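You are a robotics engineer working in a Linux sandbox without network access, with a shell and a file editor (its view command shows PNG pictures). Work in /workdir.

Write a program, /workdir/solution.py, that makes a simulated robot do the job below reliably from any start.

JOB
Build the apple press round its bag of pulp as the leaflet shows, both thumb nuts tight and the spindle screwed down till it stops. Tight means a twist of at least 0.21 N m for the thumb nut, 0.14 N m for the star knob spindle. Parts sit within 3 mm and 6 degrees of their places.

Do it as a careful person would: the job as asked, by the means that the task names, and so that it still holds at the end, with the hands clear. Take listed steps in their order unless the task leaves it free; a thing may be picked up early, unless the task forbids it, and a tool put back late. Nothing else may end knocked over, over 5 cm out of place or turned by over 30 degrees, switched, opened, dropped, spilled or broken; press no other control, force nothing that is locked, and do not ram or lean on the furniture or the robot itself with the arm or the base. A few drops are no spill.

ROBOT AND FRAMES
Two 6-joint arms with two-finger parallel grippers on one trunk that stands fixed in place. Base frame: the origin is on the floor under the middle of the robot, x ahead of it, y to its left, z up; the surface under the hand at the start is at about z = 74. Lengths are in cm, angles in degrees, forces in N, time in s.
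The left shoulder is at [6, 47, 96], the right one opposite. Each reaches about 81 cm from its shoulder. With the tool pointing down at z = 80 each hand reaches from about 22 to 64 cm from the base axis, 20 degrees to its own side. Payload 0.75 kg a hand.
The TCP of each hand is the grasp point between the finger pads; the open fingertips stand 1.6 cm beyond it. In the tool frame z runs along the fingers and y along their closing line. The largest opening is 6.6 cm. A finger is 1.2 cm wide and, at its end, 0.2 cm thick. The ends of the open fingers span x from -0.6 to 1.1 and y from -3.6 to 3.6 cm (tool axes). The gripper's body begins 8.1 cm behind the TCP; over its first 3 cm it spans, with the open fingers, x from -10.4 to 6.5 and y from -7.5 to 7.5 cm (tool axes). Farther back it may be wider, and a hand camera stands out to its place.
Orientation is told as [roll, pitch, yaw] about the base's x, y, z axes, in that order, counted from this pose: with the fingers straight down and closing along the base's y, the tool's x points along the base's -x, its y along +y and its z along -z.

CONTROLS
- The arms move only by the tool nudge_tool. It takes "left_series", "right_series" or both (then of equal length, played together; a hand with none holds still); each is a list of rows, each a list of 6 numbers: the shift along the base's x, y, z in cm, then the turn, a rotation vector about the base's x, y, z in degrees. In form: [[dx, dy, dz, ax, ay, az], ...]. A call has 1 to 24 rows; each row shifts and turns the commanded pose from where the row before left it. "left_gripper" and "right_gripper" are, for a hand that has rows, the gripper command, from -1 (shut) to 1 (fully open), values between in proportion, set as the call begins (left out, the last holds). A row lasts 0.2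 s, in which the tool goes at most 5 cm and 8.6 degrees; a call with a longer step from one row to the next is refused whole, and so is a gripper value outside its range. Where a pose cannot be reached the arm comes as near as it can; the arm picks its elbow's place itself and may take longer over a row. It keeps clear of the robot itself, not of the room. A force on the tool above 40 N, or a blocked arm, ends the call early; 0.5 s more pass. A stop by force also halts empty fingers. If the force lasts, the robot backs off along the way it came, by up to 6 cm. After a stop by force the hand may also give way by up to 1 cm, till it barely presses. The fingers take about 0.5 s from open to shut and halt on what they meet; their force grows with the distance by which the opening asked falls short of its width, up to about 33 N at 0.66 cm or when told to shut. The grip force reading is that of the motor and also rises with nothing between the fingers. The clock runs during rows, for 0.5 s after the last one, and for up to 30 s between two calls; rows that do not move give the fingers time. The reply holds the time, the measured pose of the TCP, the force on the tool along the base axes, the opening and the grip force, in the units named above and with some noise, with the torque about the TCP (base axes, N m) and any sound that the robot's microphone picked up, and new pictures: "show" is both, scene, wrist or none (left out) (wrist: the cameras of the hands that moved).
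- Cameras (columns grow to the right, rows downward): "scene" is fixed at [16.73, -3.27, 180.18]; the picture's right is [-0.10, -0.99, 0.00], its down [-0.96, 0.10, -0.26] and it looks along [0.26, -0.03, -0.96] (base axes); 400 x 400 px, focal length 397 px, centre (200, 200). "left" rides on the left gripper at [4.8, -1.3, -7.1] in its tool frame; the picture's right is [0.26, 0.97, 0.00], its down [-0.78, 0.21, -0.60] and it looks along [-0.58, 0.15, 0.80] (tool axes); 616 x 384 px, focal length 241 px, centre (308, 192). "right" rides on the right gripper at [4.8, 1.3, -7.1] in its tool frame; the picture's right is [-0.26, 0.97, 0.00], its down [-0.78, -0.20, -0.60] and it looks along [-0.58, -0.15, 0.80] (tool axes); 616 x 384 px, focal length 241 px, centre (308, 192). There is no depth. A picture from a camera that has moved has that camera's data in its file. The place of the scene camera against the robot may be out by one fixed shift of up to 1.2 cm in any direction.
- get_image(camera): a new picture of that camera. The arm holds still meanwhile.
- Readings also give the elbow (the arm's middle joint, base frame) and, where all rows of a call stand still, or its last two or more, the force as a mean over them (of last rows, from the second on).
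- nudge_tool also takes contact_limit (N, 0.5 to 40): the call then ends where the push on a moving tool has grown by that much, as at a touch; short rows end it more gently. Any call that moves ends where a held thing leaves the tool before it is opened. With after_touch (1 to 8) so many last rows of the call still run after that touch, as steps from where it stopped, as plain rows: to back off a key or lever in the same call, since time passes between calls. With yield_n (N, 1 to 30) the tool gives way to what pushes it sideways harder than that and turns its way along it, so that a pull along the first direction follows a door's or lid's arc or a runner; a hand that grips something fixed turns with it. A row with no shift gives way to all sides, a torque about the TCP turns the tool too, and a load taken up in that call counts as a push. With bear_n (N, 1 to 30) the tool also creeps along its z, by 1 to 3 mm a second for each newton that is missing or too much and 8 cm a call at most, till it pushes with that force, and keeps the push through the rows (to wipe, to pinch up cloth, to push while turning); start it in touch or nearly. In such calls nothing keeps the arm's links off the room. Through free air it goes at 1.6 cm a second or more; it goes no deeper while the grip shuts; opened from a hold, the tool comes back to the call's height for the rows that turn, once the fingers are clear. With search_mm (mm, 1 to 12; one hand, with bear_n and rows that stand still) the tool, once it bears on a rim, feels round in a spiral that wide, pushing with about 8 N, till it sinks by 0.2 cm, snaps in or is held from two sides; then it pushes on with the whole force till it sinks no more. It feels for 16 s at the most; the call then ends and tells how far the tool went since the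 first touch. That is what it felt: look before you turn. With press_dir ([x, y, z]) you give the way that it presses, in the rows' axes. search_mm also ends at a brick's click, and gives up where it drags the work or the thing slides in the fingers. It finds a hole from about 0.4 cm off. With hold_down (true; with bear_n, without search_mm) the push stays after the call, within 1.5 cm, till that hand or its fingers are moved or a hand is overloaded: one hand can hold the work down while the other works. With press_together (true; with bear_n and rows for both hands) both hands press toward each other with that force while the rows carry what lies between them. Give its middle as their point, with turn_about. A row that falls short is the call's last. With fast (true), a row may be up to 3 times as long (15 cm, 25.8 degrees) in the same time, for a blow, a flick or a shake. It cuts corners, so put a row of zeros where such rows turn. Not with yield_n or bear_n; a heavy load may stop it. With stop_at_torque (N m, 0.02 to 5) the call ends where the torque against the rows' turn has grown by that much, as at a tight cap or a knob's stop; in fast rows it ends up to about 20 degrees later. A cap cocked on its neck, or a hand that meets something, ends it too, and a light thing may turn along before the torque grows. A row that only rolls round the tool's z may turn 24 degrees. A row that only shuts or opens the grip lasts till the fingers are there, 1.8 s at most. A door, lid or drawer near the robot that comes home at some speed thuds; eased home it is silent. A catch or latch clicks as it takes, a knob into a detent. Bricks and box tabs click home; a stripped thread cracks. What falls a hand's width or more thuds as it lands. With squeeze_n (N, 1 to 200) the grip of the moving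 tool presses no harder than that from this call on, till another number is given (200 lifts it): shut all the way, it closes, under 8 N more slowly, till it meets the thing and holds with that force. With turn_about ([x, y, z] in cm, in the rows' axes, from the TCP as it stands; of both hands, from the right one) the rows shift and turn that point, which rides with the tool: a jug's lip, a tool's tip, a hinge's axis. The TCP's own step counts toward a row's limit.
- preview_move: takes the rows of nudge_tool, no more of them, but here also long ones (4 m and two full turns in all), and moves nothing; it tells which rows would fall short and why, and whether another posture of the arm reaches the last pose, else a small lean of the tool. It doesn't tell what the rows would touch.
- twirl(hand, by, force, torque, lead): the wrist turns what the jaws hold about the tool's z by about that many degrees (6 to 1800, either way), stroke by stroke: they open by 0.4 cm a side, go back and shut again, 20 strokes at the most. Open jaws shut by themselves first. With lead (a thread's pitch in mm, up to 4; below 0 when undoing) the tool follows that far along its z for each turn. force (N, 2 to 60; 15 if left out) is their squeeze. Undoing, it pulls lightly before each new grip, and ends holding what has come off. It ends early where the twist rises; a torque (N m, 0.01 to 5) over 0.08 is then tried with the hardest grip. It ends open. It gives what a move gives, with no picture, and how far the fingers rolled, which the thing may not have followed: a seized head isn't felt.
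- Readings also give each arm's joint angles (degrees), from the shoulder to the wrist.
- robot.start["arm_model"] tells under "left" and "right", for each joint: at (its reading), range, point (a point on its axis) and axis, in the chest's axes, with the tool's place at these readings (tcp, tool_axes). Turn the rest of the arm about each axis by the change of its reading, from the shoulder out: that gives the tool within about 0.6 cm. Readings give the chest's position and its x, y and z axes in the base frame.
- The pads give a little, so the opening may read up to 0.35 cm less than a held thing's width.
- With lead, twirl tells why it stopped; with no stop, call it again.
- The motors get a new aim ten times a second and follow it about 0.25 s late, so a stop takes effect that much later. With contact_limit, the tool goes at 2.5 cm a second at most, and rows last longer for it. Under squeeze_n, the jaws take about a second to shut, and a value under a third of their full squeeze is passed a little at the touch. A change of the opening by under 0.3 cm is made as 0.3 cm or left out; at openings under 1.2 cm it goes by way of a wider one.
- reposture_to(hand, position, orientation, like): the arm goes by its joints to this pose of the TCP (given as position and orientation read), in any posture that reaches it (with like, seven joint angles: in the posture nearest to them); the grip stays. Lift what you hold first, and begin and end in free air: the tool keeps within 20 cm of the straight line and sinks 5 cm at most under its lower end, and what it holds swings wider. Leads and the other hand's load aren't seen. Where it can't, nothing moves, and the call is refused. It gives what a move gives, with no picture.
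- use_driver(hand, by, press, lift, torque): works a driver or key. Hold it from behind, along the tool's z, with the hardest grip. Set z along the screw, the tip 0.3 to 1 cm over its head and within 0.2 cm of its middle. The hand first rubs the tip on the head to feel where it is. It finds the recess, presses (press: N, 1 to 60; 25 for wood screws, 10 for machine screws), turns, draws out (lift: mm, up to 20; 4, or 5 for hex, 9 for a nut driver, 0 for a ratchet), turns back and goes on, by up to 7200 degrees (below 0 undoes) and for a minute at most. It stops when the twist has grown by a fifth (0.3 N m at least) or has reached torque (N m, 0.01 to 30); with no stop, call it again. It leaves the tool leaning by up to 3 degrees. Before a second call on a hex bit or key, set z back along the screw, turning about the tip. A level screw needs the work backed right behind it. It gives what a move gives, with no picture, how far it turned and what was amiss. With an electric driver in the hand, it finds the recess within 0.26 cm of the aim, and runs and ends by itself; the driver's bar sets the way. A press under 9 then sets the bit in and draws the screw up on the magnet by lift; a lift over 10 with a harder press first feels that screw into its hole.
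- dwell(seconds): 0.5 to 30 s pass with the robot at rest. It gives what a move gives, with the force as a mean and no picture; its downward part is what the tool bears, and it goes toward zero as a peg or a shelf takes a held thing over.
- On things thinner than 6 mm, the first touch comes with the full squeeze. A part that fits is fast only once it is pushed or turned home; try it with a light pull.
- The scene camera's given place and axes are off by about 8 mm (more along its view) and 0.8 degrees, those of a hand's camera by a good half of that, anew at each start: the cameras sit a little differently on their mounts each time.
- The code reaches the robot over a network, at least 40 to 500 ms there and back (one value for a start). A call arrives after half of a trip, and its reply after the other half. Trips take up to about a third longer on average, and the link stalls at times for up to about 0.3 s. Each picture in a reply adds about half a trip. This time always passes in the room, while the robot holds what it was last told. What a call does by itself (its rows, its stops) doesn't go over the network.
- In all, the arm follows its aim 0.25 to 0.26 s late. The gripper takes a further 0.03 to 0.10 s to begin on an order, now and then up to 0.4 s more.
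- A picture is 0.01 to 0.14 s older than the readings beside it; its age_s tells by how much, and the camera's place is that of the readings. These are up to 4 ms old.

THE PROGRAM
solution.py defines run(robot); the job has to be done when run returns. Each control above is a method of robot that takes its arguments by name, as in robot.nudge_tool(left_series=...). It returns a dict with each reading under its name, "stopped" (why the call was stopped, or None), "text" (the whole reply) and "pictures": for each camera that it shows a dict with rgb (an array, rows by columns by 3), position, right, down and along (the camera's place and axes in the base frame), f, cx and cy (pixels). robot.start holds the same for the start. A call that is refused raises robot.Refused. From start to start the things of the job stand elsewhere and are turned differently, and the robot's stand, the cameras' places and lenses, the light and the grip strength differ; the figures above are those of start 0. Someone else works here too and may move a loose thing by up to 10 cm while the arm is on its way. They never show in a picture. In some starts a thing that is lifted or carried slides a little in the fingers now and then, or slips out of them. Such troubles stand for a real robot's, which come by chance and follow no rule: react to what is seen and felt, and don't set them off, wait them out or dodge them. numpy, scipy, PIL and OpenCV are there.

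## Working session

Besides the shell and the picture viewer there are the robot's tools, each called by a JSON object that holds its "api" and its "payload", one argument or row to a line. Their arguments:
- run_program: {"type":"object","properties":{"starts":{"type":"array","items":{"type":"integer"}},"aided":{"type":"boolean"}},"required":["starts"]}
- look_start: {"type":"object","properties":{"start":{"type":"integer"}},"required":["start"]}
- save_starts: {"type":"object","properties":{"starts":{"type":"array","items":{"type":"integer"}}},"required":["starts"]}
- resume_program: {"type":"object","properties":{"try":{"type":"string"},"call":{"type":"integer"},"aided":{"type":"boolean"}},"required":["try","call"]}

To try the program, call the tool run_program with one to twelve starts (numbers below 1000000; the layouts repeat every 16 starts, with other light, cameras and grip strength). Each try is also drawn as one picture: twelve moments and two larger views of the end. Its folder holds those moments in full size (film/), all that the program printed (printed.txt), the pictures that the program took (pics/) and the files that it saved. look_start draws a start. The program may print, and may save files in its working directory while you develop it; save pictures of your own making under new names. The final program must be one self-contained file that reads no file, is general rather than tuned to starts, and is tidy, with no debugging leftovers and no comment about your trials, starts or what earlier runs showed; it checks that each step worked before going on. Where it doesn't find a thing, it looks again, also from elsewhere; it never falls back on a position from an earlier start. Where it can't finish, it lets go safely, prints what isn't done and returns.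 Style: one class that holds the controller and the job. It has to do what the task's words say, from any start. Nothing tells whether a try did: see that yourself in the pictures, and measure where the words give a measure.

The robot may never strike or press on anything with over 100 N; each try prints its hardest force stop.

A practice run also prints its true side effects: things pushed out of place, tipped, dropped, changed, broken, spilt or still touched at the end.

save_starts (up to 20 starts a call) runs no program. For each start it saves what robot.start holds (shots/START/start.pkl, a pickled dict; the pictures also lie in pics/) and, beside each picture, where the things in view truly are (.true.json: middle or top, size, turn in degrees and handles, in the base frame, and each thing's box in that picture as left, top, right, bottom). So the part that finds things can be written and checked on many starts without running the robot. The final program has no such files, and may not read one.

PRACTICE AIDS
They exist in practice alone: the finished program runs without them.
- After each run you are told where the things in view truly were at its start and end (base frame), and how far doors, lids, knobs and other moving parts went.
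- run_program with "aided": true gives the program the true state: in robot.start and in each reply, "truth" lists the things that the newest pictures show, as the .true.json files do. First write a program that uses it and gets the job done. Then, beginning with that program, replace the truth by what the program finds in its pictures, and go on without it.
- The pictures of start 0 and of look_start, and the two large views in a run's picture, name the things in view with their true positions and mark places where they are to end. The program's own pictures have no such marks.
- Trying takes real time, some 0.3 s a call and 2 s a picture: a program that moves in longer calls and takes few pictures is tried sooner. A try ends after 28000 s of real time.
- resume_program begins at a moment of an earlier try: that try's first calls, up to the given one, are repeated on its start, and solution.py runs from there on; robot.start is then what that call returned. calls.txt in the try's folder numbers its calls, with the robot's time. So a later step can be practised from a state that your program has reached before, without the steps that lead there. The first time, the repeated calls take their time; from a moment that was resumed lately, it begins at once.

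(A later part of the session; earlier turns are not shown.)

View /workdir/v/a.png

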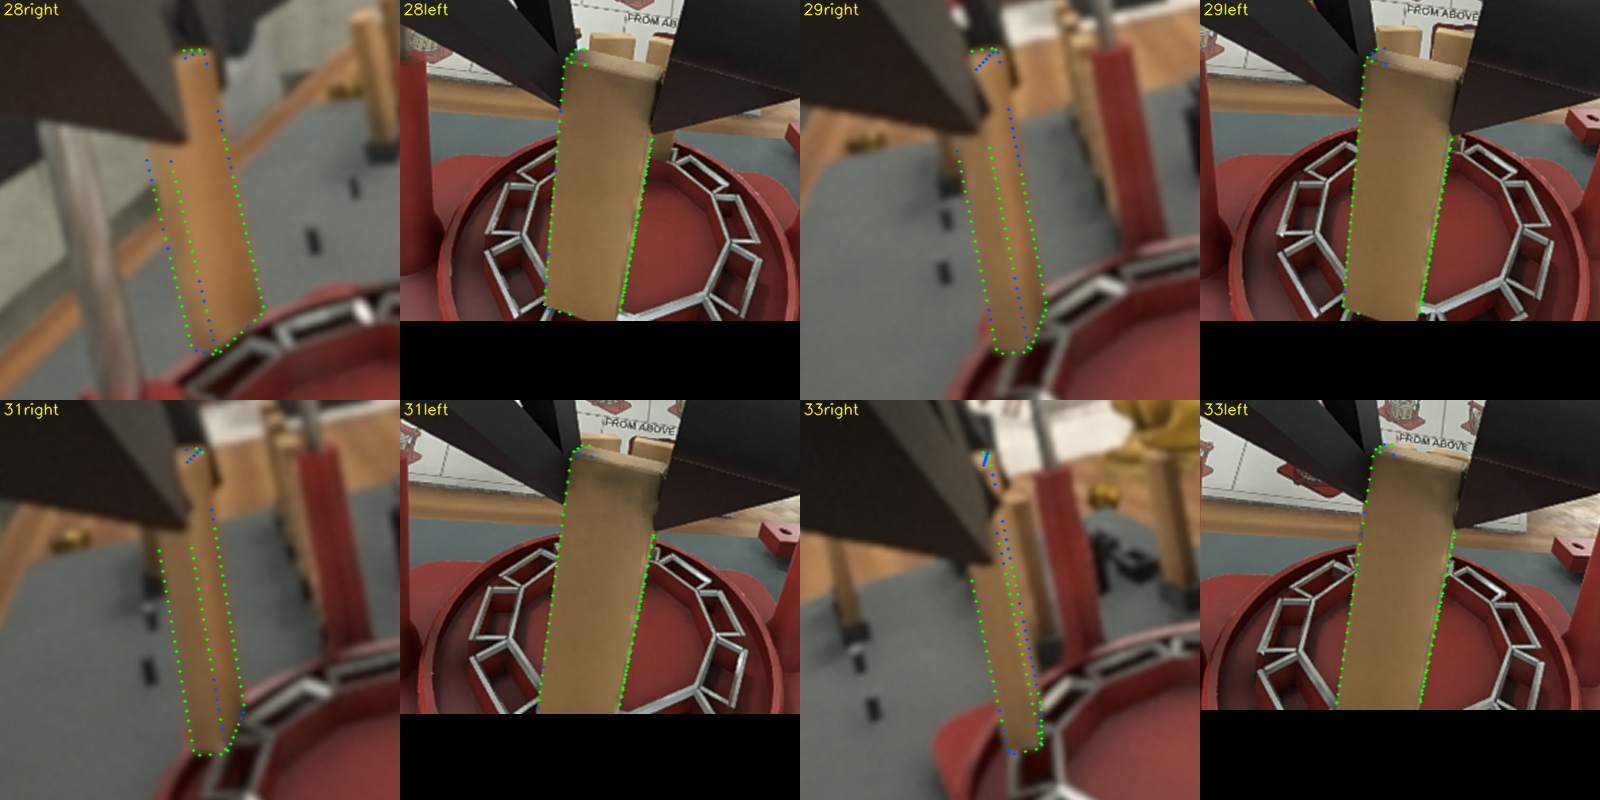

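```bash
cd /workdir; ls; ls runs | tail -5; wc -l src/*.py; cat build.sh
```

```text
__pycache__
ba.py
build.sh
cal2.pkl
cal3.pkl
cal5.pkl
cal5.py
cal6.py
cand0.pkl
cand1.pkl
close.pkl
crop.py
data.py
dev.py
dev_solution.py
devrun.py
dist.py
eng.py
exp1.py
exp2.py
final.py
kin.py
lf
lg
mem.txt
mont.py
o1.txt
o2.txt
old
pics
plot.py
press.py
press_old.py
rr.py
runs
shapefit.py
shots
show.py
sil.npy
solution.py
src
src_035
src_040
src_044
src_045
src_047
st.py
start0
sv.py
t1.py
t10.py
t11.py
t12.py
t13.py
t14.py
t15.py
t16.py
t17.py
t18.py
t19.py
t2.py
t20.py
t21.py
t22.py
t23.py
t24.py
t25.py
t26.py
t27.py
t28.py
t29.py
t3.py
t30.py
t31.py
t32.py
t33.py
t34.py
t35.py
t36.py
t37.py
t38.py
t39.py
t4.py
t40.py
t41.py
t42.py
t43.py
t44.py
t45.py
t46.py
t47.py
t48.py
t49.py
t5.py
t50.py
t51.py
t52.py
t53.py
t54.py
t55.py
t6.py
t7.py
t8.py
t9.py
v
v0.pkl
viz.py
w0.pkl
w1.pkl
052_start77
052_start78
052_start79
052_start80
052_start81
   296 src/a_geom.py
   157 src/b_vision.py
   105 src/c_arm.py
   186 src/d_kit.py
   462 src/e_ctl.py
   191 src/f_find.py
   168 src/g_fine.py
   246 src/h_hand.py
   105 src/i_screw.py
   141 src/j_job.py
  2057 total
#!/bin/bash
cd /workdir && cat src/[a-z]_*.py > press.py && grep -v "#dbg$" press.py > final.py && python - <<'E'
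import ast,builtins,re
s=open('/workdir/final.py').read(); t=ast.parse(s)
for i,l in enumerate(s.split('\n')):
    if len(l)>100: print('long',i+1,len(l),l.strip()[:60])
words=re.findall(r'[A-Za-z_]\w*',s)
from collections import Counter; c=Counter(words)
for n in ast.walk(t):
    if isinstance(n,ast.FunctionDef):
        if c[n.name]<2 and n.name not in('__init__','run'): print('unused def',n.name)
        st={x.id for x in ast.walk(n) if isinstance(x,ast.Name) and isinstance(x.ctx,ast.Store)}|{a.arg for a in n.args.args}
        ld={x.id for x in ast.walk(n) if isinstance(x,ast.Name) and isinstance(x.ctx,ast.Load)}
        if st-ld-{'_','self'}: print('unused var',n.name,st-ld-{'_','self'})
stored={x.id for x in ast.walk(t) if isinstance(x,ast.Name) and isinstance(x.ctx,ast.Store)}|{x.name for x in ast.walk(t) if isinstance(x,(ast.FunctionDef,ast.ClassDef,ast.ExceptHandler))}|{x.arg for x in ast.walk(t) if isinstance(x,ast.arg)}|{(x.asname or x.name) for x in ast.walk(t) if isinstance(x,ast.alias)}
loaded={x.id for x in ast.walk(t) if isinstance(x,ast.Name) and isinstance(x.ctx,ast.Load)}
print('undefined',loaded-stored-set(dir(builtins)),'unused',{x for x in stored-loaded if x and x.isupper()})
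meths={x.name for x in ast.walk(t) if isinstance(x,ast.FunctionDef)}|{'robot','chance','troubles','base','fixed','parts','arms'}
print('unknown attrs',set(re.findall(r'self\.(\w+)',s))-meths, len(s.split('\n')),'lines')
E
```

```bash
cd /workdir; cat src/h_hand.py
```

```text
    # -- watching the work

    def watch(self, hand, part, anew=False):
        """Puts the other hand's camera where it sees the part across this hand's view."""
        other, pose = OTHER[hand], self.pose_of(part)
        points = moved(pose, part.kind.skin[::len(part.kind.skin) // 60 + 1])
        target = (points.mean(0) + pose[:3, 3]) / 2
        own_ray = target - (self.tool(hand) @ self.arms[hand].mount)[:3, 3]
        obstacles, screens = self.things() + self.body(hand), self.things(part) + self.body(hand)
        tools = np.vstack([self.tool(other)[None], self.sight_poses(
            other, target, span(75, 15), range(-10, 80, 10), (21, 25, 30, 36, 44))])
        joints = self.joints_for(other, tools)
        rays = target - (tools @ self.arms[other].mount)[:, :3, 3]
        costs = (norm(rays, axis=1) / 10 + 4 * (unit(rays) @ unit(own_ray)) ** 2
                 + 6 * (unit(rays)[:, Z] + 0.5) ** 2 + 1e3 * (slack(joints) < 4))
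        costs[0] += 1e3 * (angle_between(rays[0], tools[0, :3, :3] @ SIGHT) > 18) - 0.5
        costs += 3 * anew * (angle_between(rays, rays[0]) < 25)
        offers = []
        for k in np.argsort(costs)[:120]:
            if costs[k] > 100 or len(offers) > 3 and costs[k] > min(offers)[0]:
                break
            if self.clearance(other, joints[k], obstacles, cap=4.5)[0] > 4:
                offers.append((costs[k] + 4 * hidden(screens, target - rays[k], points).mean(), k))
        for _, k in sorted(offers)[:4]:
            log("watch", _, k, rays[k], unit(rays[k]) @ unit(own_ray))  #dbg
            if k == 0:
                return
            if self.route(other, joints[k]):
                self.travel(other, joints[k])
                return

    def match(self, part, views, frame, doubt, turns=EYE[None], shifts=NO_SHIFT):
        """Fits a part to the views, from its supposed pose and the best of these changes to it."""
        pose, others, shape, fits = self.pose_of(part), self.things(part), part.kind.shape, []
        starts = search(shape, frame @ turns @ inv(frame) @ pose, shifts @ frame[:3, :3].T,
                        views, others, 1, 4)
        for start in [pose] + starts:
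            fit = align(placed(shape, start), start @ inv(pose) @ frame, views, others, doubt,
                        (2, 1.5, 1, 1, 1))
            fit.pose = fit.change @ start
            fit.away = norm(moved(fit.pose - pose, part.kind.skin), axis=1).max()
            fits.append(fit)
        return max(fits, key=lambda fit: fit.share - 0.2 * min(fit.away, 0.5))

    def feel_grip(self, hand):
        """Tells from the opening whether the held part has slipped out or rolled onto its faces."""
        arm = self.arms[hand]
        if arm.width < EMPTY:
            raise RuntimeError(f"the {arm.held.kind.name} has slipped out")
        askew = np.degrees(np.arctan2(arm.grip[Y, Y], arm.grip[Y, X])) % 90
        grips = arm.grip @ spin(Z, [0, askew, askew - 90])
        widths = np.ptp(moved(grips, arm.held.kind.skin)[..., Y], axis=1)
        misses = abs(widths - widths[0] + arm.gauge - arm.width) - (0.05, 0, 0)
        log("FEEL", askew, widths, arm.gauge, arm.width) if misses.argmin() or abs(arm.gauge - arm.width) > 0.08 else None  #dbg
        arm.grip, arm.gauge = grips[misses.argmin()], arm.width

    def measure_grip(self, hand, reaches=(1, 2.5)):
        """Finds how the held part sits in the fingers. Tells whether the cameras made it out."""
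        arm = self.arms[hand]
        views, kind = self.look(OTHER[hand], hand), arm.held.kind
        self.feel_grip(hand)
        frame = self.tool(hand) @ shift(*TIP) @ shift(z=-0.6)
        for reach in reaches:
            slides = span(0.8 * reach, 0.1)
            fit = self.match(arm.held, views, frame, [0.2, 0.15, 0.2, 3, 4, 3],
                             spin(Y, span(12 * reach, 2)), grid(slides, span(0.2, 0.1), slides))
            log("grip", six_of(inv(frame) @ fit.pose @ inv(self.pose_of(arm.held)) @ frame), round(fit.share, 2), fit.count)  #dbg
            if fit.share > 0.8 * kind.usual:
                break
        seen = fit.share > 0.72 * kind.usual
        if seen:
            arm.grip = inv(self.tool(hand)) @ fit.pose
        show(self, views, arm.held, fit.pose)  #dbg
        return seen

    def check_part(self, part, hands, doubt, reach=(1, 1, 0)):
        """Measures a part that stands free, and notes whether it is there at all."""
        views = self.look(*hands)
        fit = self.match(part, views, shift(*part.pose[:3, 3]), doubt,
                         shifts=grid(*[span(half, 0.1) for half in reach]))
        log("part", step_between(part.pose, fit.pose), round(fit.share, 2), fit.count)  #dbg
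        show(self, views, part, fit.pose)  #dbg
        part.sure = fit.share > 0.72 * part.kind.usual
        if part.sure:
            part.pose = fit.pose

    def confirm(self, hand, part):
        """Measures a part that a hand is about to take; if it seems shifted, with both cameras."""
        pose, doubt = part.pose, (0.15, 0.15, 0.03, 1, 1, 1)
        self.check_part(part, [hand], doubt)
        if norm((part.pose - pose)[:3, 3]) > 0.3:
            part.pose = pose
            self.watch(hand, part)
            self.check_part(part, [OTHER[hand], hand], doubt)
        if not part.sure or norm((part.pose - pose)[:3, 3]) > 0.6:
            raise RuntimeError(f"the {part.kind.name} isn't where it was")

    # -- taking and placing

    def fetch(self, part, plan):
        """Takes hold of a part and lifts it."""
        hand, arm, hold = plan.hand, self.arms[plan.hand], plan.hold
        part.pose, part.haunts = plan.start, [plan.start, plan.goal]
        rise, opening = self.source_of(part).rise, min(hold.width + plan.spare, OPEN)
        self.set_opening(hand, opening)
        self.go_to(hand, part.pose @ hold.pose @ shift(z=-BACK_OFF))
        self.confirm(hand, part)
        tool, part.sure = part.pose @ hold.pose, False
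        self.steer(hand, tool @ shift(z=-2.5), within=0.1)
        if norm(self.glide(hand, tool)) > 0.9:
            raise RuntimeError(f"the fingers don't get round the {part.kind.name}")
        self.steer(hand, tool, within=0.1, tries=3)
        self.set_opening(hand, 0)
        log("shut", arm.width, hold.width, (self.tool(hand) - tool)[:3, 3])  #dbg
        if abs(arm.width + 0.1 - hold.width) > 0.25 + 0.12 * hold.width:
            self.set_opening(hand, opening)
            raise RuntimeError(f"the fingers have missed the {part.kind.name}")
        arm.held, arm.grip, arm.gauge = part, inv(self.tool(hand)) @ part.pose, arm.width
        self.glide(hand, shift(z=rise) @ tool, 0.5)
        log("lift", (shift(z=rise) @ tool - self.tool(hand))[:3, 3], arm.width, arm.force)  #dbg

    def carrying(self, plan, height):
        """The tool pose that has the held part this high over its goal."""
        return shift(z=height) @ plan.goal @ inv(self.arms[plan.hand].grip)

    def peck(self, plan, spread):
        """Lowers the held part into the mouth of its seat. Tells whether it went in.

        Where it lands on the rim, the next try aims anew, and up to `spread` to one side.
        """
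        hand, entry, foot = plan.hand, plan.target.entry, self.arms[plan.hand].grip[:3, 3]
        above, inside = [self.carrying(plan, h) for h in (entry + 0.5, max(entry - 0.7, plan.drop))]
        lead = np.zeros(3)
        self.steer(hand, above, foot)
        for k in range(5 if spread else 3):
            aside = (spin(Z, 90 * k + 170 * spread) @ shift(spread * (k > 0)))[:3, 3]
            aim = shift(*lead + aside)
            if k:
                self.glide(hand, aim @ above)
            short = self.glide(hand, aim @ inside, 0.3, aim @ above, foot)
            log("enter", lead, aside, short - lead, self.arms[hand].force)  #dbg
            if short[Z] < -0.3:
                push, start = np.array([0, 0, max(short[Z], -0.45)]), aim @ inside
                short = self.glide(hand, shift(*push) @ start, 0.3, start, foot) - push
                log("  push", short - lead, self.arms[hand].force)  #dbg
            if short[Z] > -0.3:
                return True
            lead += 0.6 * (short - lead) * (1, 1, 0)
        return False

    def lower(self, plan, height, lead=(0, 0, 0)):
        """Lowers the held part to this height over its goal. Returns its miss, None if unseen."""
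        hand, arm = plan.hand, self.arms[plan.hand]
        now = (self.pose_of(arm.held) - plan.goal)[Z, 3]
        if now > max(height, plan.drop) + 0.1:
            start, end = [shift(*lead) @ self.carrying(plan, one) for one in (now, height)]
            self.glide(hand, end, 0.5, start)
        seen = self.measure_grip(hand)
        log("seat", (self.pose_of(arm.held) - plan.goal)[:3, 3], lead, arm.force)  #dbg
        return (self.pose_of(arm.held) - plan.goal)[:3, 3] if seen else None

    def seat(self, plan):
        """Takes a part that has entered its seat all the way down. Tells whether it is there."""
        hand, foot, lead = plan.hand, self.arms[plan.hand].grip[:3, 3], np.zeros(3)
        if plan.target.loose and self.lower(plan, 0.45) is not None:
            for _ in range(3):
                self.steer(hand, self.carrying(plan, 0.4), foot, 0.05)
                miss = self.lower(plan, -0.05, lead)
                if miss is None or norm(miss[:2]) < 0.13:
                    break
                lead -= 0.7 * miss.clip(-0.3, 0.3) * (1, 1, 0)
        else:
            miss = self.lower(plan, plan.drop - 0.05)
        highest, widest = plan.drop + 0.22, max(plan.target.within, 0.4)
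        if miss is None or miss[Z] > highest:
            miss = self.lower(plan, plan.drop - 0.25, lead)
        return miss is not None and miss[Z] < highest and norm(miss[:2]) < widest

    def deliver(self, plan):
        """Brings the held part into its place."""
        hand, arm, target = plan.hand, self.arms[plan.hand], plan.target
        self.go_to(hand, self.carrying(plan, target.rise))
        self.watch(hand, arm.held)
        for spread in 0, 0.16, 0.27:
            before = arm.grip
            self.steer(hand, self.carrying(plan, target.entry + 0.8), before[:3, 3], 0.2)
            seen = self.measure_grip(hand, [2.5])
            if norm(step_between(inv(before), inv(arm.grip)) * (1, 1, 1, 0.1, 0.1, 0.1)) > 1:
                raise RuntimeError(f"the {arm.held.kind.name} has slid in the fingers")
            if (seen or spread) and self.peck(plan, spread) and self.seat(plan):
                return
            self.glide(hand, self.carrying(plan, target.rise), 0.5)
            self.sync(hand)
            self.watch(hand, arm.held, anew=True)
        raise RuntimeError(f"the {arm.held.kind.name} doesn't go in")

    def release(self, plan):
        """Lets go of the part, draws back and looks at it."""
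        hand, arm = plan.hand, self.arms[plan.hand]
        part, tool = arm.held, self.tool(hand)
        part.pose, arm.held = plan.goal, None
        self.set_opening(hand, min(plan.hold.width + LET_GO, OPEN))
        self.glide(hand, tool @ shift(z=-BACK_OFF))
        tilt = 0.2 if plan.target.loose else 2
        self.check_part(part, [OTHER[hand], hand], (0.15, 0.15, 0.15, tilt, tilt, 2))

    def recover(self, trouble):
        """Gets the hands clear after a step has gone wrong, and notes what they have lost."""
        print(f"Trouble: {trouble}.")
        log("TROUBLE", trouble, [arm.width for arm in self.arms.values()])  #dbg
        self.call("dwell", seconds=1.0)
        for hand, arm in self.arms.items():
            if arm.held is not None and arm.width < EMPTY:
                pose = self.pose_of(arm.held)
                fall = moved(pose, arm.held.kind.skin)[:, Z].min() - BOARD_TOP
                arm.held.pose, arm.held.sure, arm.held = shift(z=-fall) @ pose, False, None
            tool, others = self.tool(hand), self.things(arm.held)
            if self.clearance(hand, arm.joints, others, load=self.load_of(hand))[0] < 1:
                away = tool @ shift(z=-BACK_OFF) if arm.held is None else shift(z=1) @ tool
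                try:
                    self.glide(hand, away)
                except self.troubles as more:
                    print(f"Trouble: {more}.")
                self.sync(hand)

    def install(self, part, target):
        """Gets a part into its place and sees it there, whatever happens to it on the way."""
        for attempt in range(14):
            try:
                in_hand = self.hand_with(part)
                if not in_hand and not part.sure:
                    self.seek(part)
                if not in_hand and sits(part, target, picky=attempt < 4):
                    if target.thread:
                        self.screw(part, target)
                    return
                plan = self.first_leg(part, target)
                log("MOVE", part.kind.name, ps(plan))  #dbg
                if not in_hand:
                    self.fetch(part, plan)
                self.deliver(plan)
                self.release(plan)
            except self.troubles as trouble:
                self.recover(trouble)
        raise LookupError(f"the {part.kind.name} won't go into its place")
```

```bash
cd /workdir; cat src/d_kit.py src/f_find.py
```

```text
# ---------------------------------------------------------------- the kit

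TABLE_HEIGHT = 74.0
TABLE = (-22.0, 60.0, -80.0, 75.0)
BOARD, BOARD_TOP = (-18.0, 14.0, -39.0, 39.0), 0.85
WOOD = np.array([0.09, 0.32, 0.31])  # the table's tint against the board's
POST_Y, POST_SHOULDER, ROD_TOP = 9.8, 11.68, 18.5
SOCKETS = [spin(Z, 90 + 36 * k) @ shift(5.3) for k in range(10)]
SOCKET_RIM, SOCKET_FLOOR = 4.7, 3.5
SOCKET_ORDER = (7, 8, 6, 9, 5, 0, 4, 1, 3, 2)  # from the far side to the near one
TRAY_SPOTS = grid((0, -3, 3), (0, -3, 3), [SOCKET_FLOOR])
HOLDERS = [shift(x, y) for x in (8.5, 0, -8.5) for y in (34, 28.2, 22.4, 16.6) if x >= 0 or y > 25]
HOLDER_RIM = 2.27
CUP = shift(1.52, -34.55)  # the spindle's holder on the board
CLEARINGS = [(-14, 5), (-14, -5), (-13, 14), (-11, -15), (-4, 19), (-10, -23), (2, -19),
             (-13.5, 26), (-10, -32)]  # spots on the board to change a hold at, where free
LEAFLET = [(0, -21, 0.3), (0, 21, 0.3), (14.2, 21, 26.4), (14.2, -21, 26.4)]
ANY_TURN = spin(Z, np.arange(0, 360, 10.0))
HALF_TURNS = ANY_TURN[::18]
STANDING, UPSIDE_DOWN = (0, [0], 0), (180, [0], 0)


def holds(width, yaws, tilts, heights, depth, price=0.0, frame=EYE):
    """Ways to hold a part: the fingertips reach `depth` beyond a point this high in `frame`."""
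    yaw, tilt, height = grid(yaws, tilts, heights).T
    poses = frame @ shift(z=height) @ pointing(yaw, tilt) @ shift(-TIP[X], 0, depth - TIP[Z])
    return [Rec(pose=pose, width=width, price=price + min(abs(lean) / 45, 2) ** 2)
            for pose, lean in zip(poses, tilt)]


def new_kind(name, shape, turns, ways, lies, spot, tint, usual, sides=(), weight=0.1):
    """A sort of part.

    `turns` leave it looking the same. `lies` are the tilts, headings and heights that it may rest
    at. `spot` is the height and the radii of the patch that shows its `tint`: its colour against
    the board's, and the spread of that. `usual` is the share of its edges that pictures show.
    `sides` are the headings at which it may be laid on its side. `weight` is about how far it
    pulls the hand down.
    """
    points, (level, inner, outer) = skin(shape, 0.45), spot

    def resting(tilt, headings, height):
        pose = spin(Y, tilt) @ shift(z=-level)
        return spin(Z, list(headings)) @ shift(z=height - moved(pose, points)[:, Z].min()) @ pose

    body = points[abs(points[:, Z] - level) < outer + 0.6]
    body = body[norm(body[:, :2], axis=1) >= inner]
    return Rec(name=name, shape=shape, skin=points, turns=turns, holds=ways, weight=weight,
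               rests=np.vstack([resting(*lie) for lie in lies]), sides=resting(90, sides, 0),
               middle=shift(z=points[:, Z].max() / 2), core=shift(z=level), radii=(inner, outer),
               body=body[::len(body) // 200 + 1] * (0.9, 0.9, 1), tint=np.array(tint), usual=usual)


def either_way_up(turns, length):
    return np.vstack([turns, shift(z=length) @ spin(X, 180) @ turns])


STAVE = new_kind(
    "stave", [box(0.98, 2.37, 0, 8.5, step=0.3)], either_way_up(HALF_TURNS, 8.5),
    ways=holds(0.98, [90], span(60, 6), [7.5], 0.7)
    + holds(2.37, [0], span(78, 6), [7.5], 0.6, 0.3)
    + holds(2.37, [0], span(60, 6), [7.95], 0.4, 0.8)
    + holds(2.56, [-22.5, 22.5], span(54, 6), [7.5], 0.5, 1.5)
    + holds(2.56, [-22.5, 22.5], span(54, 6), [7.95], 0.4, 2.0)
    + holds(2.37, [0], (-110, -90, -70, -50, 50, 70, 90, 110), [4.25, 6.0], 0.3, 2.0)
    + holds(0.98, [90], (-110, -90, -75, 75, 90, 110), [6.5], 0.6, 2.0),
    lies=[(0, range(0, 180, 15), 0), (90, range(0, 180, 6), 0), (81, range(0, 360, 6), 0)],
    sides=(0, 90),
    spot=(4.25, 0, 2.5), tint=[(0.4, 0.3, 0.28), (0.35, 0.06, 0.08)], usual=0.8)
HOOP = new_kind(
    "hoop", [drum(6.43, 1.4, 1.8, bore=4.66, ends=[1]), rim(6.48, 0),
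             drum(6.48, 0, 1.7, bore=6.1, step=0)], ANY_TURN,
    ways=holds(1.82, [0], span(36, 6), [1.2], 0.6, frame=shift(y=5.57))
    + holds(1.82, [0], span(36, 6), [1.2], 0.6, frame=shift(y=-5.57)),
    lies=[STANDING], weight=0.4,
    spot=(0.9, 4.8, 6.4), tint=[(0.3, 0.03, 0.0), (0.6, 0.05, 0.05)], usual=0.7)
BAG = new_kind(
    "bag", lathe([(3.7, 0), (4.2, 0.7), (4.2, 4.9), (3.3, 5.6), (1.0, 6.0)])
    + [drum(0.95, 6.0, 8.05, top=1.285, ends=[1])], ANY_TURN,
    ways=holds(2.35, [0], span(96, 6), [7.2], 0.6),
    lies=[STANDING, (11, range(0, 360, 90), 0), (90, range(0, 360, 20), 0)],
    sides=(0, 90, 180, 270), weight=0.8,
    spot=(3.0, 0, 3.8), tint=[(0.25, 0.15, 0.3), (0.35, 0.05, 0.08)], usual=0.63)
PLATE = new_kind(
    "plate", [drum(4.28, 0, 1.48), drum(1.99, 1.48, 3.87, ends=[1])], ANY_TURN,
    ways=holds(4.0, [0], span(42, 6), [3.1], 0.7),
    lies=[STANDING], weight=0.35,
    spot=(1.0, 2.5, 4.0), tint=[(0.4, 0.26, 0.28), (0.3, 0.05, 0.07)], usual=0.73)
SLEEVE = new_kind(
    "sleeve", [drum(0.87, 0, 3.59, bore=0.42, step=0.25)], either_way_up(ANY_TURN, 3.59),
    ways=holds(1.76, [0], span(108, 6), [2.3], 0.45)
    + holds(3.59, [0], span(24, 12), [0], 0.45, 2.0, frame=shift(z=1.8) @ spin(X, 90)),
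    lies=[STANDING, (90, range(0, 180, 12), 0)], sides=(0, 90),
    spot=(1.8, 0, 0.7), tint=[(-0.85, 0.05, 0.0), (0.35, 0.08, 0.08)], usual=0.8)
BEAM = new_kind(
    "beam", [box(3.18, 22.58, 0, 1.58), rim(0.43, 1.58, -POST_Y, 0.25), rim(0.62, 1.58, 0, 0.25),
             rim(0.43, 1.58, POST_Y, 0.25)], HALF_TURNS,
    ways=holds(3.2, [90], span(42, 6), [0.9], 0.55),
    lies=[(0, range(0, 180, 3), 0), (0, span(30, 3), 1.25)], weight=1.5,
    spot=(0.8, 0, 11), tint=[(-0.05, 0.76, 0.05), (0.4, 0.2, 0.1)], usual=0.82)
NUT = new_kind(
    "nut", [drum(1.455, 0.62, 1.7, bore=0.37, step=0.25),
            drum(0.79, 0, 0.62, ends=[0], step=0.25)], ANY_TURN,
    ways=holds(2.9, [0], span(180, 6), [1.15], 0.5),
    lies=[STANDING, UPSIDE_DOWN] + [(tilt, range(0, 360, 20), 0) for tilt in (25, 50, 70, 90)],
    sides=(0, 90, 180, 270),
    spot=(1.1, 0, 1.1), tint=[(-0.25, 0.27, 0.9), (0.6, 0.15, 0.3)], usual=0.78)
SPINDLE = new_kind(
    "spindle", [drum(0.45, 0, 5.02, ends=[0], step=0.25), drum(1.06, 5.02, 5.92, ends=[0]),
                drum(2.2, 5.92, 7.38)], ANY_TURN,
    ways=holds(4.9, [0], span(108, 6), [6.65], 0.6)
    + holds(0.9, [0], (-150, -135, -120, -105, -90, 90, 105, 120, 135, 150), [3.6], 0.5),
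    lies=[STANDING, UPSIDE_DOWN] + [(tilt, range(0, 360, 8), 0) for tilt in (90, 75)],
    sides=(0, 90, 180, 270), weight=0.3,
    spot=(6.5, 0, 1.4), tint=[(-0.55, 0.05, 0.0), (0.4, 0.09, 0.09)], usual=0.62)
ORDER = [STAVE] * 10 + [HOOP, BAG, PLATE, SLEEVE, SLEEVE, BEAM, NUT, NUT, SPINDLE]
STAVE_TOP = shift(z=8.5)

# The height of the part's foot when it is down, the angle between its flats, and the squeeze (N)
# and the twist (N m) that it is tightened with.
NUT_THREAD = Rec(seat=16.87, pitch=0.125, flats=45, squeeze=200, twist=0.3)
SPINDLE_THREAD = Rec(seat=13.2, pitch=0.4, flats=60, squeeze=15, twist=0.22)


def on_board(points):
    return ((points[..., :2] > BOARD[::2]) & (points[..., :2] < BOARD[1::2])).all(-1)


def new_part(kind, pose=None):
    """A part. `sure`: its pose is beyond doubt. `haunts`: where else to seek it first."""
    return Rec(kind=kind, pose=pose, sure=False, haunts=[], looks=0)


def place(pose, entry=0.0, drops=(0.0,), within=0.45, loose=False, thread=None):
    """Where a part rests, how high above that it meets its seat, and from where it may be let go.

    A `loose` seat doesn't centre the part.
    """
    return Rec(pose=pose, entry=entry, rise=entry + 1.0, drops=np.array(drops), within=within,
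               loose=loose, thread=thread)


def socket_place(k):
    return place(SOCKETS[k] @ shift(z=SOCKET_FLOOR), SOCKET_RIM - SOCKET_FLOOR, (0, 0.4, 0.7), 0.22)


def holder_place(holder):
    return place(holder @ shift(z=BOARD_TOP), HOLDER_RIM - BOARD_TOP)


def sits(part, where, picky=False):
    """Whether a part is in this place; if `picky`, also near the middle of a loose seat."""
    turn = six_of(inv(where.pose @ part.kind.turns) @ part.pose)[:, 3:] * (1, 1, 0.4)
    miss = ((part.pose - where.pose) @ part.kind.middle)[:3, 3]
    if where.thread:
        miss[Z] -= np.clip(miss[Z], where.thread.seat - where.pose[Z, 3], 0)
    if picky and where.loose and norm(miss[:2]) > 0.15:
        return False
    return norm(miss) < where.within and norm(turn, axis=1).min() < 5.5


def fixtures():
    """The table, the parts board with its holders, the base of the press and two zones to shun."""
    x0, x1, y0, y1 = BOARD
    corners = [(x0, y0, BOARD_TOP), (x1, y0, BOARD_TOP), (x1, y1, BOARD_TOP), (x0, y1, BOARD_TOP)]
    shape = [slab(-4, TABLE, 0, step=0), slab(-1, BOARD, BOARD_TOP, step=0),
             wires(zip(corners, corners[1:] + corners[:1]), 1.5),
             box(14.4, 23.5, 0, 2.0, step=0), box(4, 2.2, 3.0, 4.4, x=-8, step=0),
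             drum(7.47, 1.5, 3.3, step=0), drum(7.47, 3.3, 4.37, bore=7.15, step=0),
             rim(7.47, 4.37, step=0.7)]
    for side in (-1, 1):
        shape.append(wires([((-5.2, 11.77 * side, 2.0), (5.2, 11.77 * side, 2.0)),
                            ((7.2 * side, -9.7, 2.0), (7.2 * side, 9.7, 2.0))], 0.8))
        post = [drum(1.3, 2.0, 4.0, top=0.9, step=0), drum(0.885, 4.0, POST_SHOULDER, ends=[1]),
                drum(0.378, POST_SHOULDER, ROD_TOP - 0.1, ends=[])]
        shape += placed(post, shift(y=POST_Y * side))
    for socket in SOCKETS:
        shape += placed([box(1.6, 3.0, 3.0, SOCKET_RIM, step=0)], socket)
    for holder in HOLDERS:
        shape += placed([box(1.72, 3.17, BOARD_TOP, HOLDER_RIM, step=0.8)], holder)
    shape += placed([drum(1.6, BOARD_TOP, 3.85, bore=0.7, ends=[1])], CUP)
    shape += [box(0.56, 0.56, BOARD_TOP, 2.1, -8.8, y, step=0) for y in (16.7, 22.5)]
    shape += [box(5.6, 1.4, BOARD_TOP, 2.1, 10.5, y, step=0) for y in (-19.5, -32.5)]
    far_corners = [box(26, 28, 0, 10, 32, 57, step=0), box(24, 28, 0, 7, 34, -59, step=0)]
    return shape + far_corners

    # -- finding the parts

    def lay_out(self, view, things):
        """Adds to a view the colours just over the table, of the ground there and of the light."""
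        eye = view.pose[:3, 3]
        hits = CELLS + (CELLS - eye) * (PROBE / (eye[Z] - CELLS[:, Z:]))
        view.seen = (norm(CELLS - eye, axis=1) < 48) & (hits[:, X] > TABLE[0])
        view.seen[view.seen] = in_sight(view, hits[view.seen], things)
        view.colour = tint_at(view, CELLS.reshape(*CELL_GRID, 3)).reshape(-1, 3)
        view.ground = WOOD * ~on_board(hits)[:, None]
        light = view.colour - view.ground
        usual = np.median(light[view.seen], 0) if view.seen.any() else 0
        levels = ((light - usual) * 100 * view.seen[:, None] + 128).clip(0, 255).astype(np.uint8)
        levels = cv2.medianBlur(levels.reshape(*CELL_GRID, 3), 45).reshape(-1, 3)
        view.light = usual - 1.28 + levels / 100

    def seeds(self, kind, views, others):
        """The free places on the table whose colour is most like that of this sort of part."""
        looks = sum(view.seen for view in views)
        votes = sum(view.seen * likeness(kind, view.colour - view.light, view.ground)
                    for view in views)
        radius = norm(grid(span(12, CELL), span(12, CELL)), axis=1).reshape(61, 61)
        patch = ((radius >= kind.radii[0]) & (radius <= kind.radii[1])).astype(float)

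        def over_patch(values):
            return cv2.filter2D((values / (looks + 0.3)).reshape(CELL_GRID), -1,
                                patch / patch.sum(), borderType=cv2.BORDER_CONSTANT).ravel()

        free = distance(others, CELLS, 1) > 0.7
        score = free * over_patch(votes) / (0.3 + 0.7 * over_patch(looks))
        least = max(0.4 * score.max(), 0.1 * min(1, 3 / kind.radii[1]))
        while score.max() > least:
            best = score.argmax()
            score[norm(CELLS - CELLS[best], axis=1) < 2.4] = 0
            yield CELLS[best] - (0, 0, PROBE)

    def guesses(self, part, views, others):
        """Sets of poses and shifts to try: askew where the part was, at rest on likely spots."""
        kind, tilts, spots = part.kind, grid(span(24, 6), span(24, 6)), []
        around = [span(1.2 + 0.2 * kind.radii[1], 0.135 + 0.022 * kind.radii[1])] * 2
        for pose in [] if part.pose is None else [part.pose] + part.haunts:
            core = shift(*(pose @ kind.core)[:3, 3])
            if all(norm(core[:3, 3] - spot) > 0.5 for spot in spots):
                yield (core @ spin(X, tilts[:, 0]) @ spin(Y, tilts[:, 1]) @ inv(core) @ pose,
                       grid(span(1.2, 0.2), span(1.2, 0.2), np.arange(-0.4, 2, 0.2)))
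                spots.append(core[:3, 3])
        spots += islice(self.seeds(kind, views, others[2:]), 20 if kind.radii[1] < 3 else 8)
        for spot in spots:
            levels = np.unique(on_board(spot + grid(*[(-2, 0, 2)] * 2, [0])) * BOARD_TOP)
            yield shift(*spot[:2], levels[-1]) @ kind.rests, grid(*around, levels - levels[-1])
        for spot in TRAY_SPOTS if part.looks > 1 else ():
            yield shift(*spot) @ kind.rests, grid(*around, (0, SOCKET_RIM - SOCKET_FLOOR))

    def best_fit(self, kind, poses, shifts, views, others):
        """The best fit of a sort of part that starts from any of these poses and shifts.

        Its worth grows with the edges and the colour that agree, and falls if it would float in
        the air or stick in something.
        """
        core = (poses @ kind.core)[:, :3, 3].mean(0)
        core[Z] = moved(poses[len(poses) // 2], kind.skin)[:, Z].min() + shifts[:, Z].mean() + PROBE
        points = core + grid(*[(-1, 1)] * 2, (0, 1, 2))
        uses = [in_sight(view, points, others).mean() / norm(view.pose[:3, 3] - core)
                for view in views]
        views = [views[k] for k in np.argsort(uses)[:-6:-1] if uses[k] > 0]
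        fits, cell = [], norm(CELLS - core, axis=1).argmin()
        solids = others[:2] + others[len(self.fixed):]
        for start in search(kind.shape, poses, shifts, views, others, 1, 3 + len(poses) // 12, 60):
            fit = align(placed(kind.shape, start), start @ kind.core, views, others,
                        [0.3] * 3 + [6] * 3)
            fit.pose, fit.views = fit.change @ start, views
            body = moved(fit.pose, kind.body)
            tints = [tint_at(view, body[None])[0, in_sight(view, body, others)] - view.light[cell]
                     for view in views]
            ground = WOOD * ~on_board(body.mean(0))
            colour = likeness(kind, np.vstack([np.zeros(3), *tints]), ground).mean()
            fit.colour = colour  #dbg
            gap = distance(others, moved(fit.pose, kind.skin), 1.5).min()
            buried = distance(solids, (fit.pose @ kind.core)[None, :3, 3], 1)[0] < 0
            unrest = max(gap - 0.3, -gap - 0.8, 2 * buried)
            fit.worth = 0.79 * fit.share / kind.usual + 0.3 * (colour - unrest)
            fits.append(fit)
        return max(fits, key=lambda fit: fit.worth)

    def grounded(self, kind, fit):
        """The fitted pose, drawn toward the cameras till the part doesn't stick in the table."""
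        sunk = max(-distance(self.fixed[:2], moved(fit.pose, kind.skin), 1).min(), 0)
        ray = unit(sum(unit((view.pose - fit.pose)[:3, 3]) for view in fit.views))
        return shift(*ray * sunk / max(ray[Z], 0.3)) @ fit.pose

    def identify(self, part, views):
        """Seeks a part in these views, and notes its pose and whether that is beyond doubt."""
        kind, others, best = part.kind, self.things(part), None
        for view in views:
            self.lay_out(view, others[2:])
        for poses, shifts in self.guesses(part, views, others):
            fit = self.best_fit(kind, poses, shifts, views, others)
            if fit.count > 35 and (best is None or fit.worth > best.worth):
                best = fit
            if best is not None and best.worth > 0.92 and best.count > 80:
                break
        part.sure = False
        if best is not None and best.worth > 0.78:
            well_seen = len(best.views) > 1 and best.count > 80
            part.pose = self.grounded(kind, best)
            part.sure = well_seen and best.worth > 0.92 - 0.015 * part.looks
        if best: log("identify", kind.name, best.worth > 0.78, part.sure, "w %.2f s %.2f c %.2f" % (best.worth, best.share, best.colour), best.count, len(best.views), (best.pose @ kind.middle)[:3, 3], best.pose[:3, 2])  #dbg
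        if best: show(self, best.views[:2], part, best.pose)  #dbg

    def viewpoints(self, spots, need):
        """Postures of the empty hands that look at some of these spots, chosen by their need."""
        for hand, arm in self.arms.items():
            for target in self.chance.choice(spots, 4, p=need ** 2 / (need ** 2).sum()):
                tools = self.sight_poses(hand, target, span(80, 20), range(-30, 60, 12), (19, 27))
                for tool, joints in zip(tools, self.joints_for(hand, tools)):
                    if arm.held is None and slack(joints) > 4 and tool[Z, 3] > 11:
                        eye = (tool @ arm.mount)[:3, 3]
                        seen = angle_between(spots - eye, tool[:3, :3] @ SIGHT) < 32
                        yield Rec(hand=hand, joints=joints, eye=eye, seen=seen)

    def next_view(self, part, spots, need, earlier):
        """A picture from a new place, which shows as many as may be of the spots that need it."""
        things, obstacles = self.things(part), self.things()
        eyes = np.array([view.pose[:3, 3] for view in earlier] + [(0, 0, 1e3)])

        def gain(eye, seen):
            novelty = 1 - np.exp(-(norm(eyes - eye, axis=1).min() / 13) ** 2)
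            return novelty * seen * np.minimum(1, (20 / norm(spots - eye, axis=1)) ** 2)

        def best_first(offers):
            return sorted(offers, key=lambda offer: -gain(offer.eye, offer.seen) @ need)

        def roomy(offer):
            return self.clearance(offer.hand, offer.joints, obstacles, cap=3.5)[0] > 3

        offers = list(islice(filter(roomy, best_first(self.viewpoints(spots, need))), 50))
        for offer in offers:
            offer.seen[offer.seen] = ~hidden(things, offer.eye, spots[offer.seen])
        for offer in best_first(offers):
            if self.make_way(offer.hand, offer.joints):
                self.travel(offer.hand, offer.joints)
                view = self.look(offer.hand)[0]
                need *= 1 - 0.7 * gain(offer.eye, in_sight(view, spots, things))
                return view
        raise RuntimeError("there is no place left to look from")

    def seek(self, part):
        """Looks for a part from new places: round where it was last seen, then all over."""
        spots, views = CELLS.reshape(*CELL_GRID, 3)[::4, ::4].reshape(-1, 3), []
        need, known = np.full(len(spots), 0.004), None
        part.haunts = ([] if part.pose is None else [part.pose]) + part.haunts[-2:]
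        for looks in range(1, 9):
            if part.pose is not known:
                known = part.pose
                away = norm(spots[:, :2] - (known @ part.kind.middle)[:2, 3], axis=1)
                need += np.exp(-(away / 3) ** 2) + 0.15 * np.exp(-(away / 11) ** 2)
            for _ in range(2):
                views.append(self.next_view(part, spots, need, views))
            part.looks = looks
            self.identify(part, views)
            if part.sure:
                return
        raise LookupError(f"the {part.kind.name} is nowhere to be seen")

    def find_leaflet(self, views):
        """Adds the leaflet's easel to the things to keep clear of; if unsure, with ample room."""
        edges, others = [wires(zip(LEAFLET, LEAFLET[1:] + LEAFLET[:1]), 1.0)], self.things()
        points = grid([20, 33], [-18, 18], [3, 22])
        views = sorted(views, key=lambda view: -in_sight(view, points, others).sum())[:8]
        starts = search(edges, shift(21) @ spin(Z, span(30, 1.5)),
                        grid(span(6, 0.3), span(18, 0.4), [0]), views, others, 2, 3, 60)
        fits = [align(placed(edges, start), start, views, others, [1, 1, 0.1, 0.3, 0.3, 2],
                      (5, 4, 3, 2, 1, 1)) for start in starts]
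        fit, start = max(zip(fits, starts), key=lambda pair: pair[0].share)
        log("leaflet", six_of(fit.change @ start), round(fit.share, 2))  #dbg
        pose, half = (fit.change @ start, 21.3) if fit.share > 0.5 else (shift(BOARD[1] + 1.5), 36)
        easel = slab(0, (-0.5, 19, -half, half), 27, (14, 16, -half, half), step=0)
        self.fixed += placed([easel], pose)

    def take_stock(self, views):
        """Finds the leaflet and the parts in the pictures of the whole table."""
        self.find_leaflet(views)
        for stave in self.parts:
            near = sorted(views, key=lambda view: norm((view.pose - stave.pose)[:3, 3]))[:8]
            fit = self.match(stave, near, stave.pose, [0.1, 0.1, 0.02, 1, 1, 1])
            stave.sure = fit.share > 0.7 * STAVE.usual
            log("stave", round(fit.share, 2), fit.count)  #dbg
        for kind in BEAM, PLATE, BAG, HOOP, SPINDLE, SLEEVE, SLEEVE, NUT, NUT:
            self.parts.append(new_part(kind))
            self.identify(self.parts[-1], views)
```

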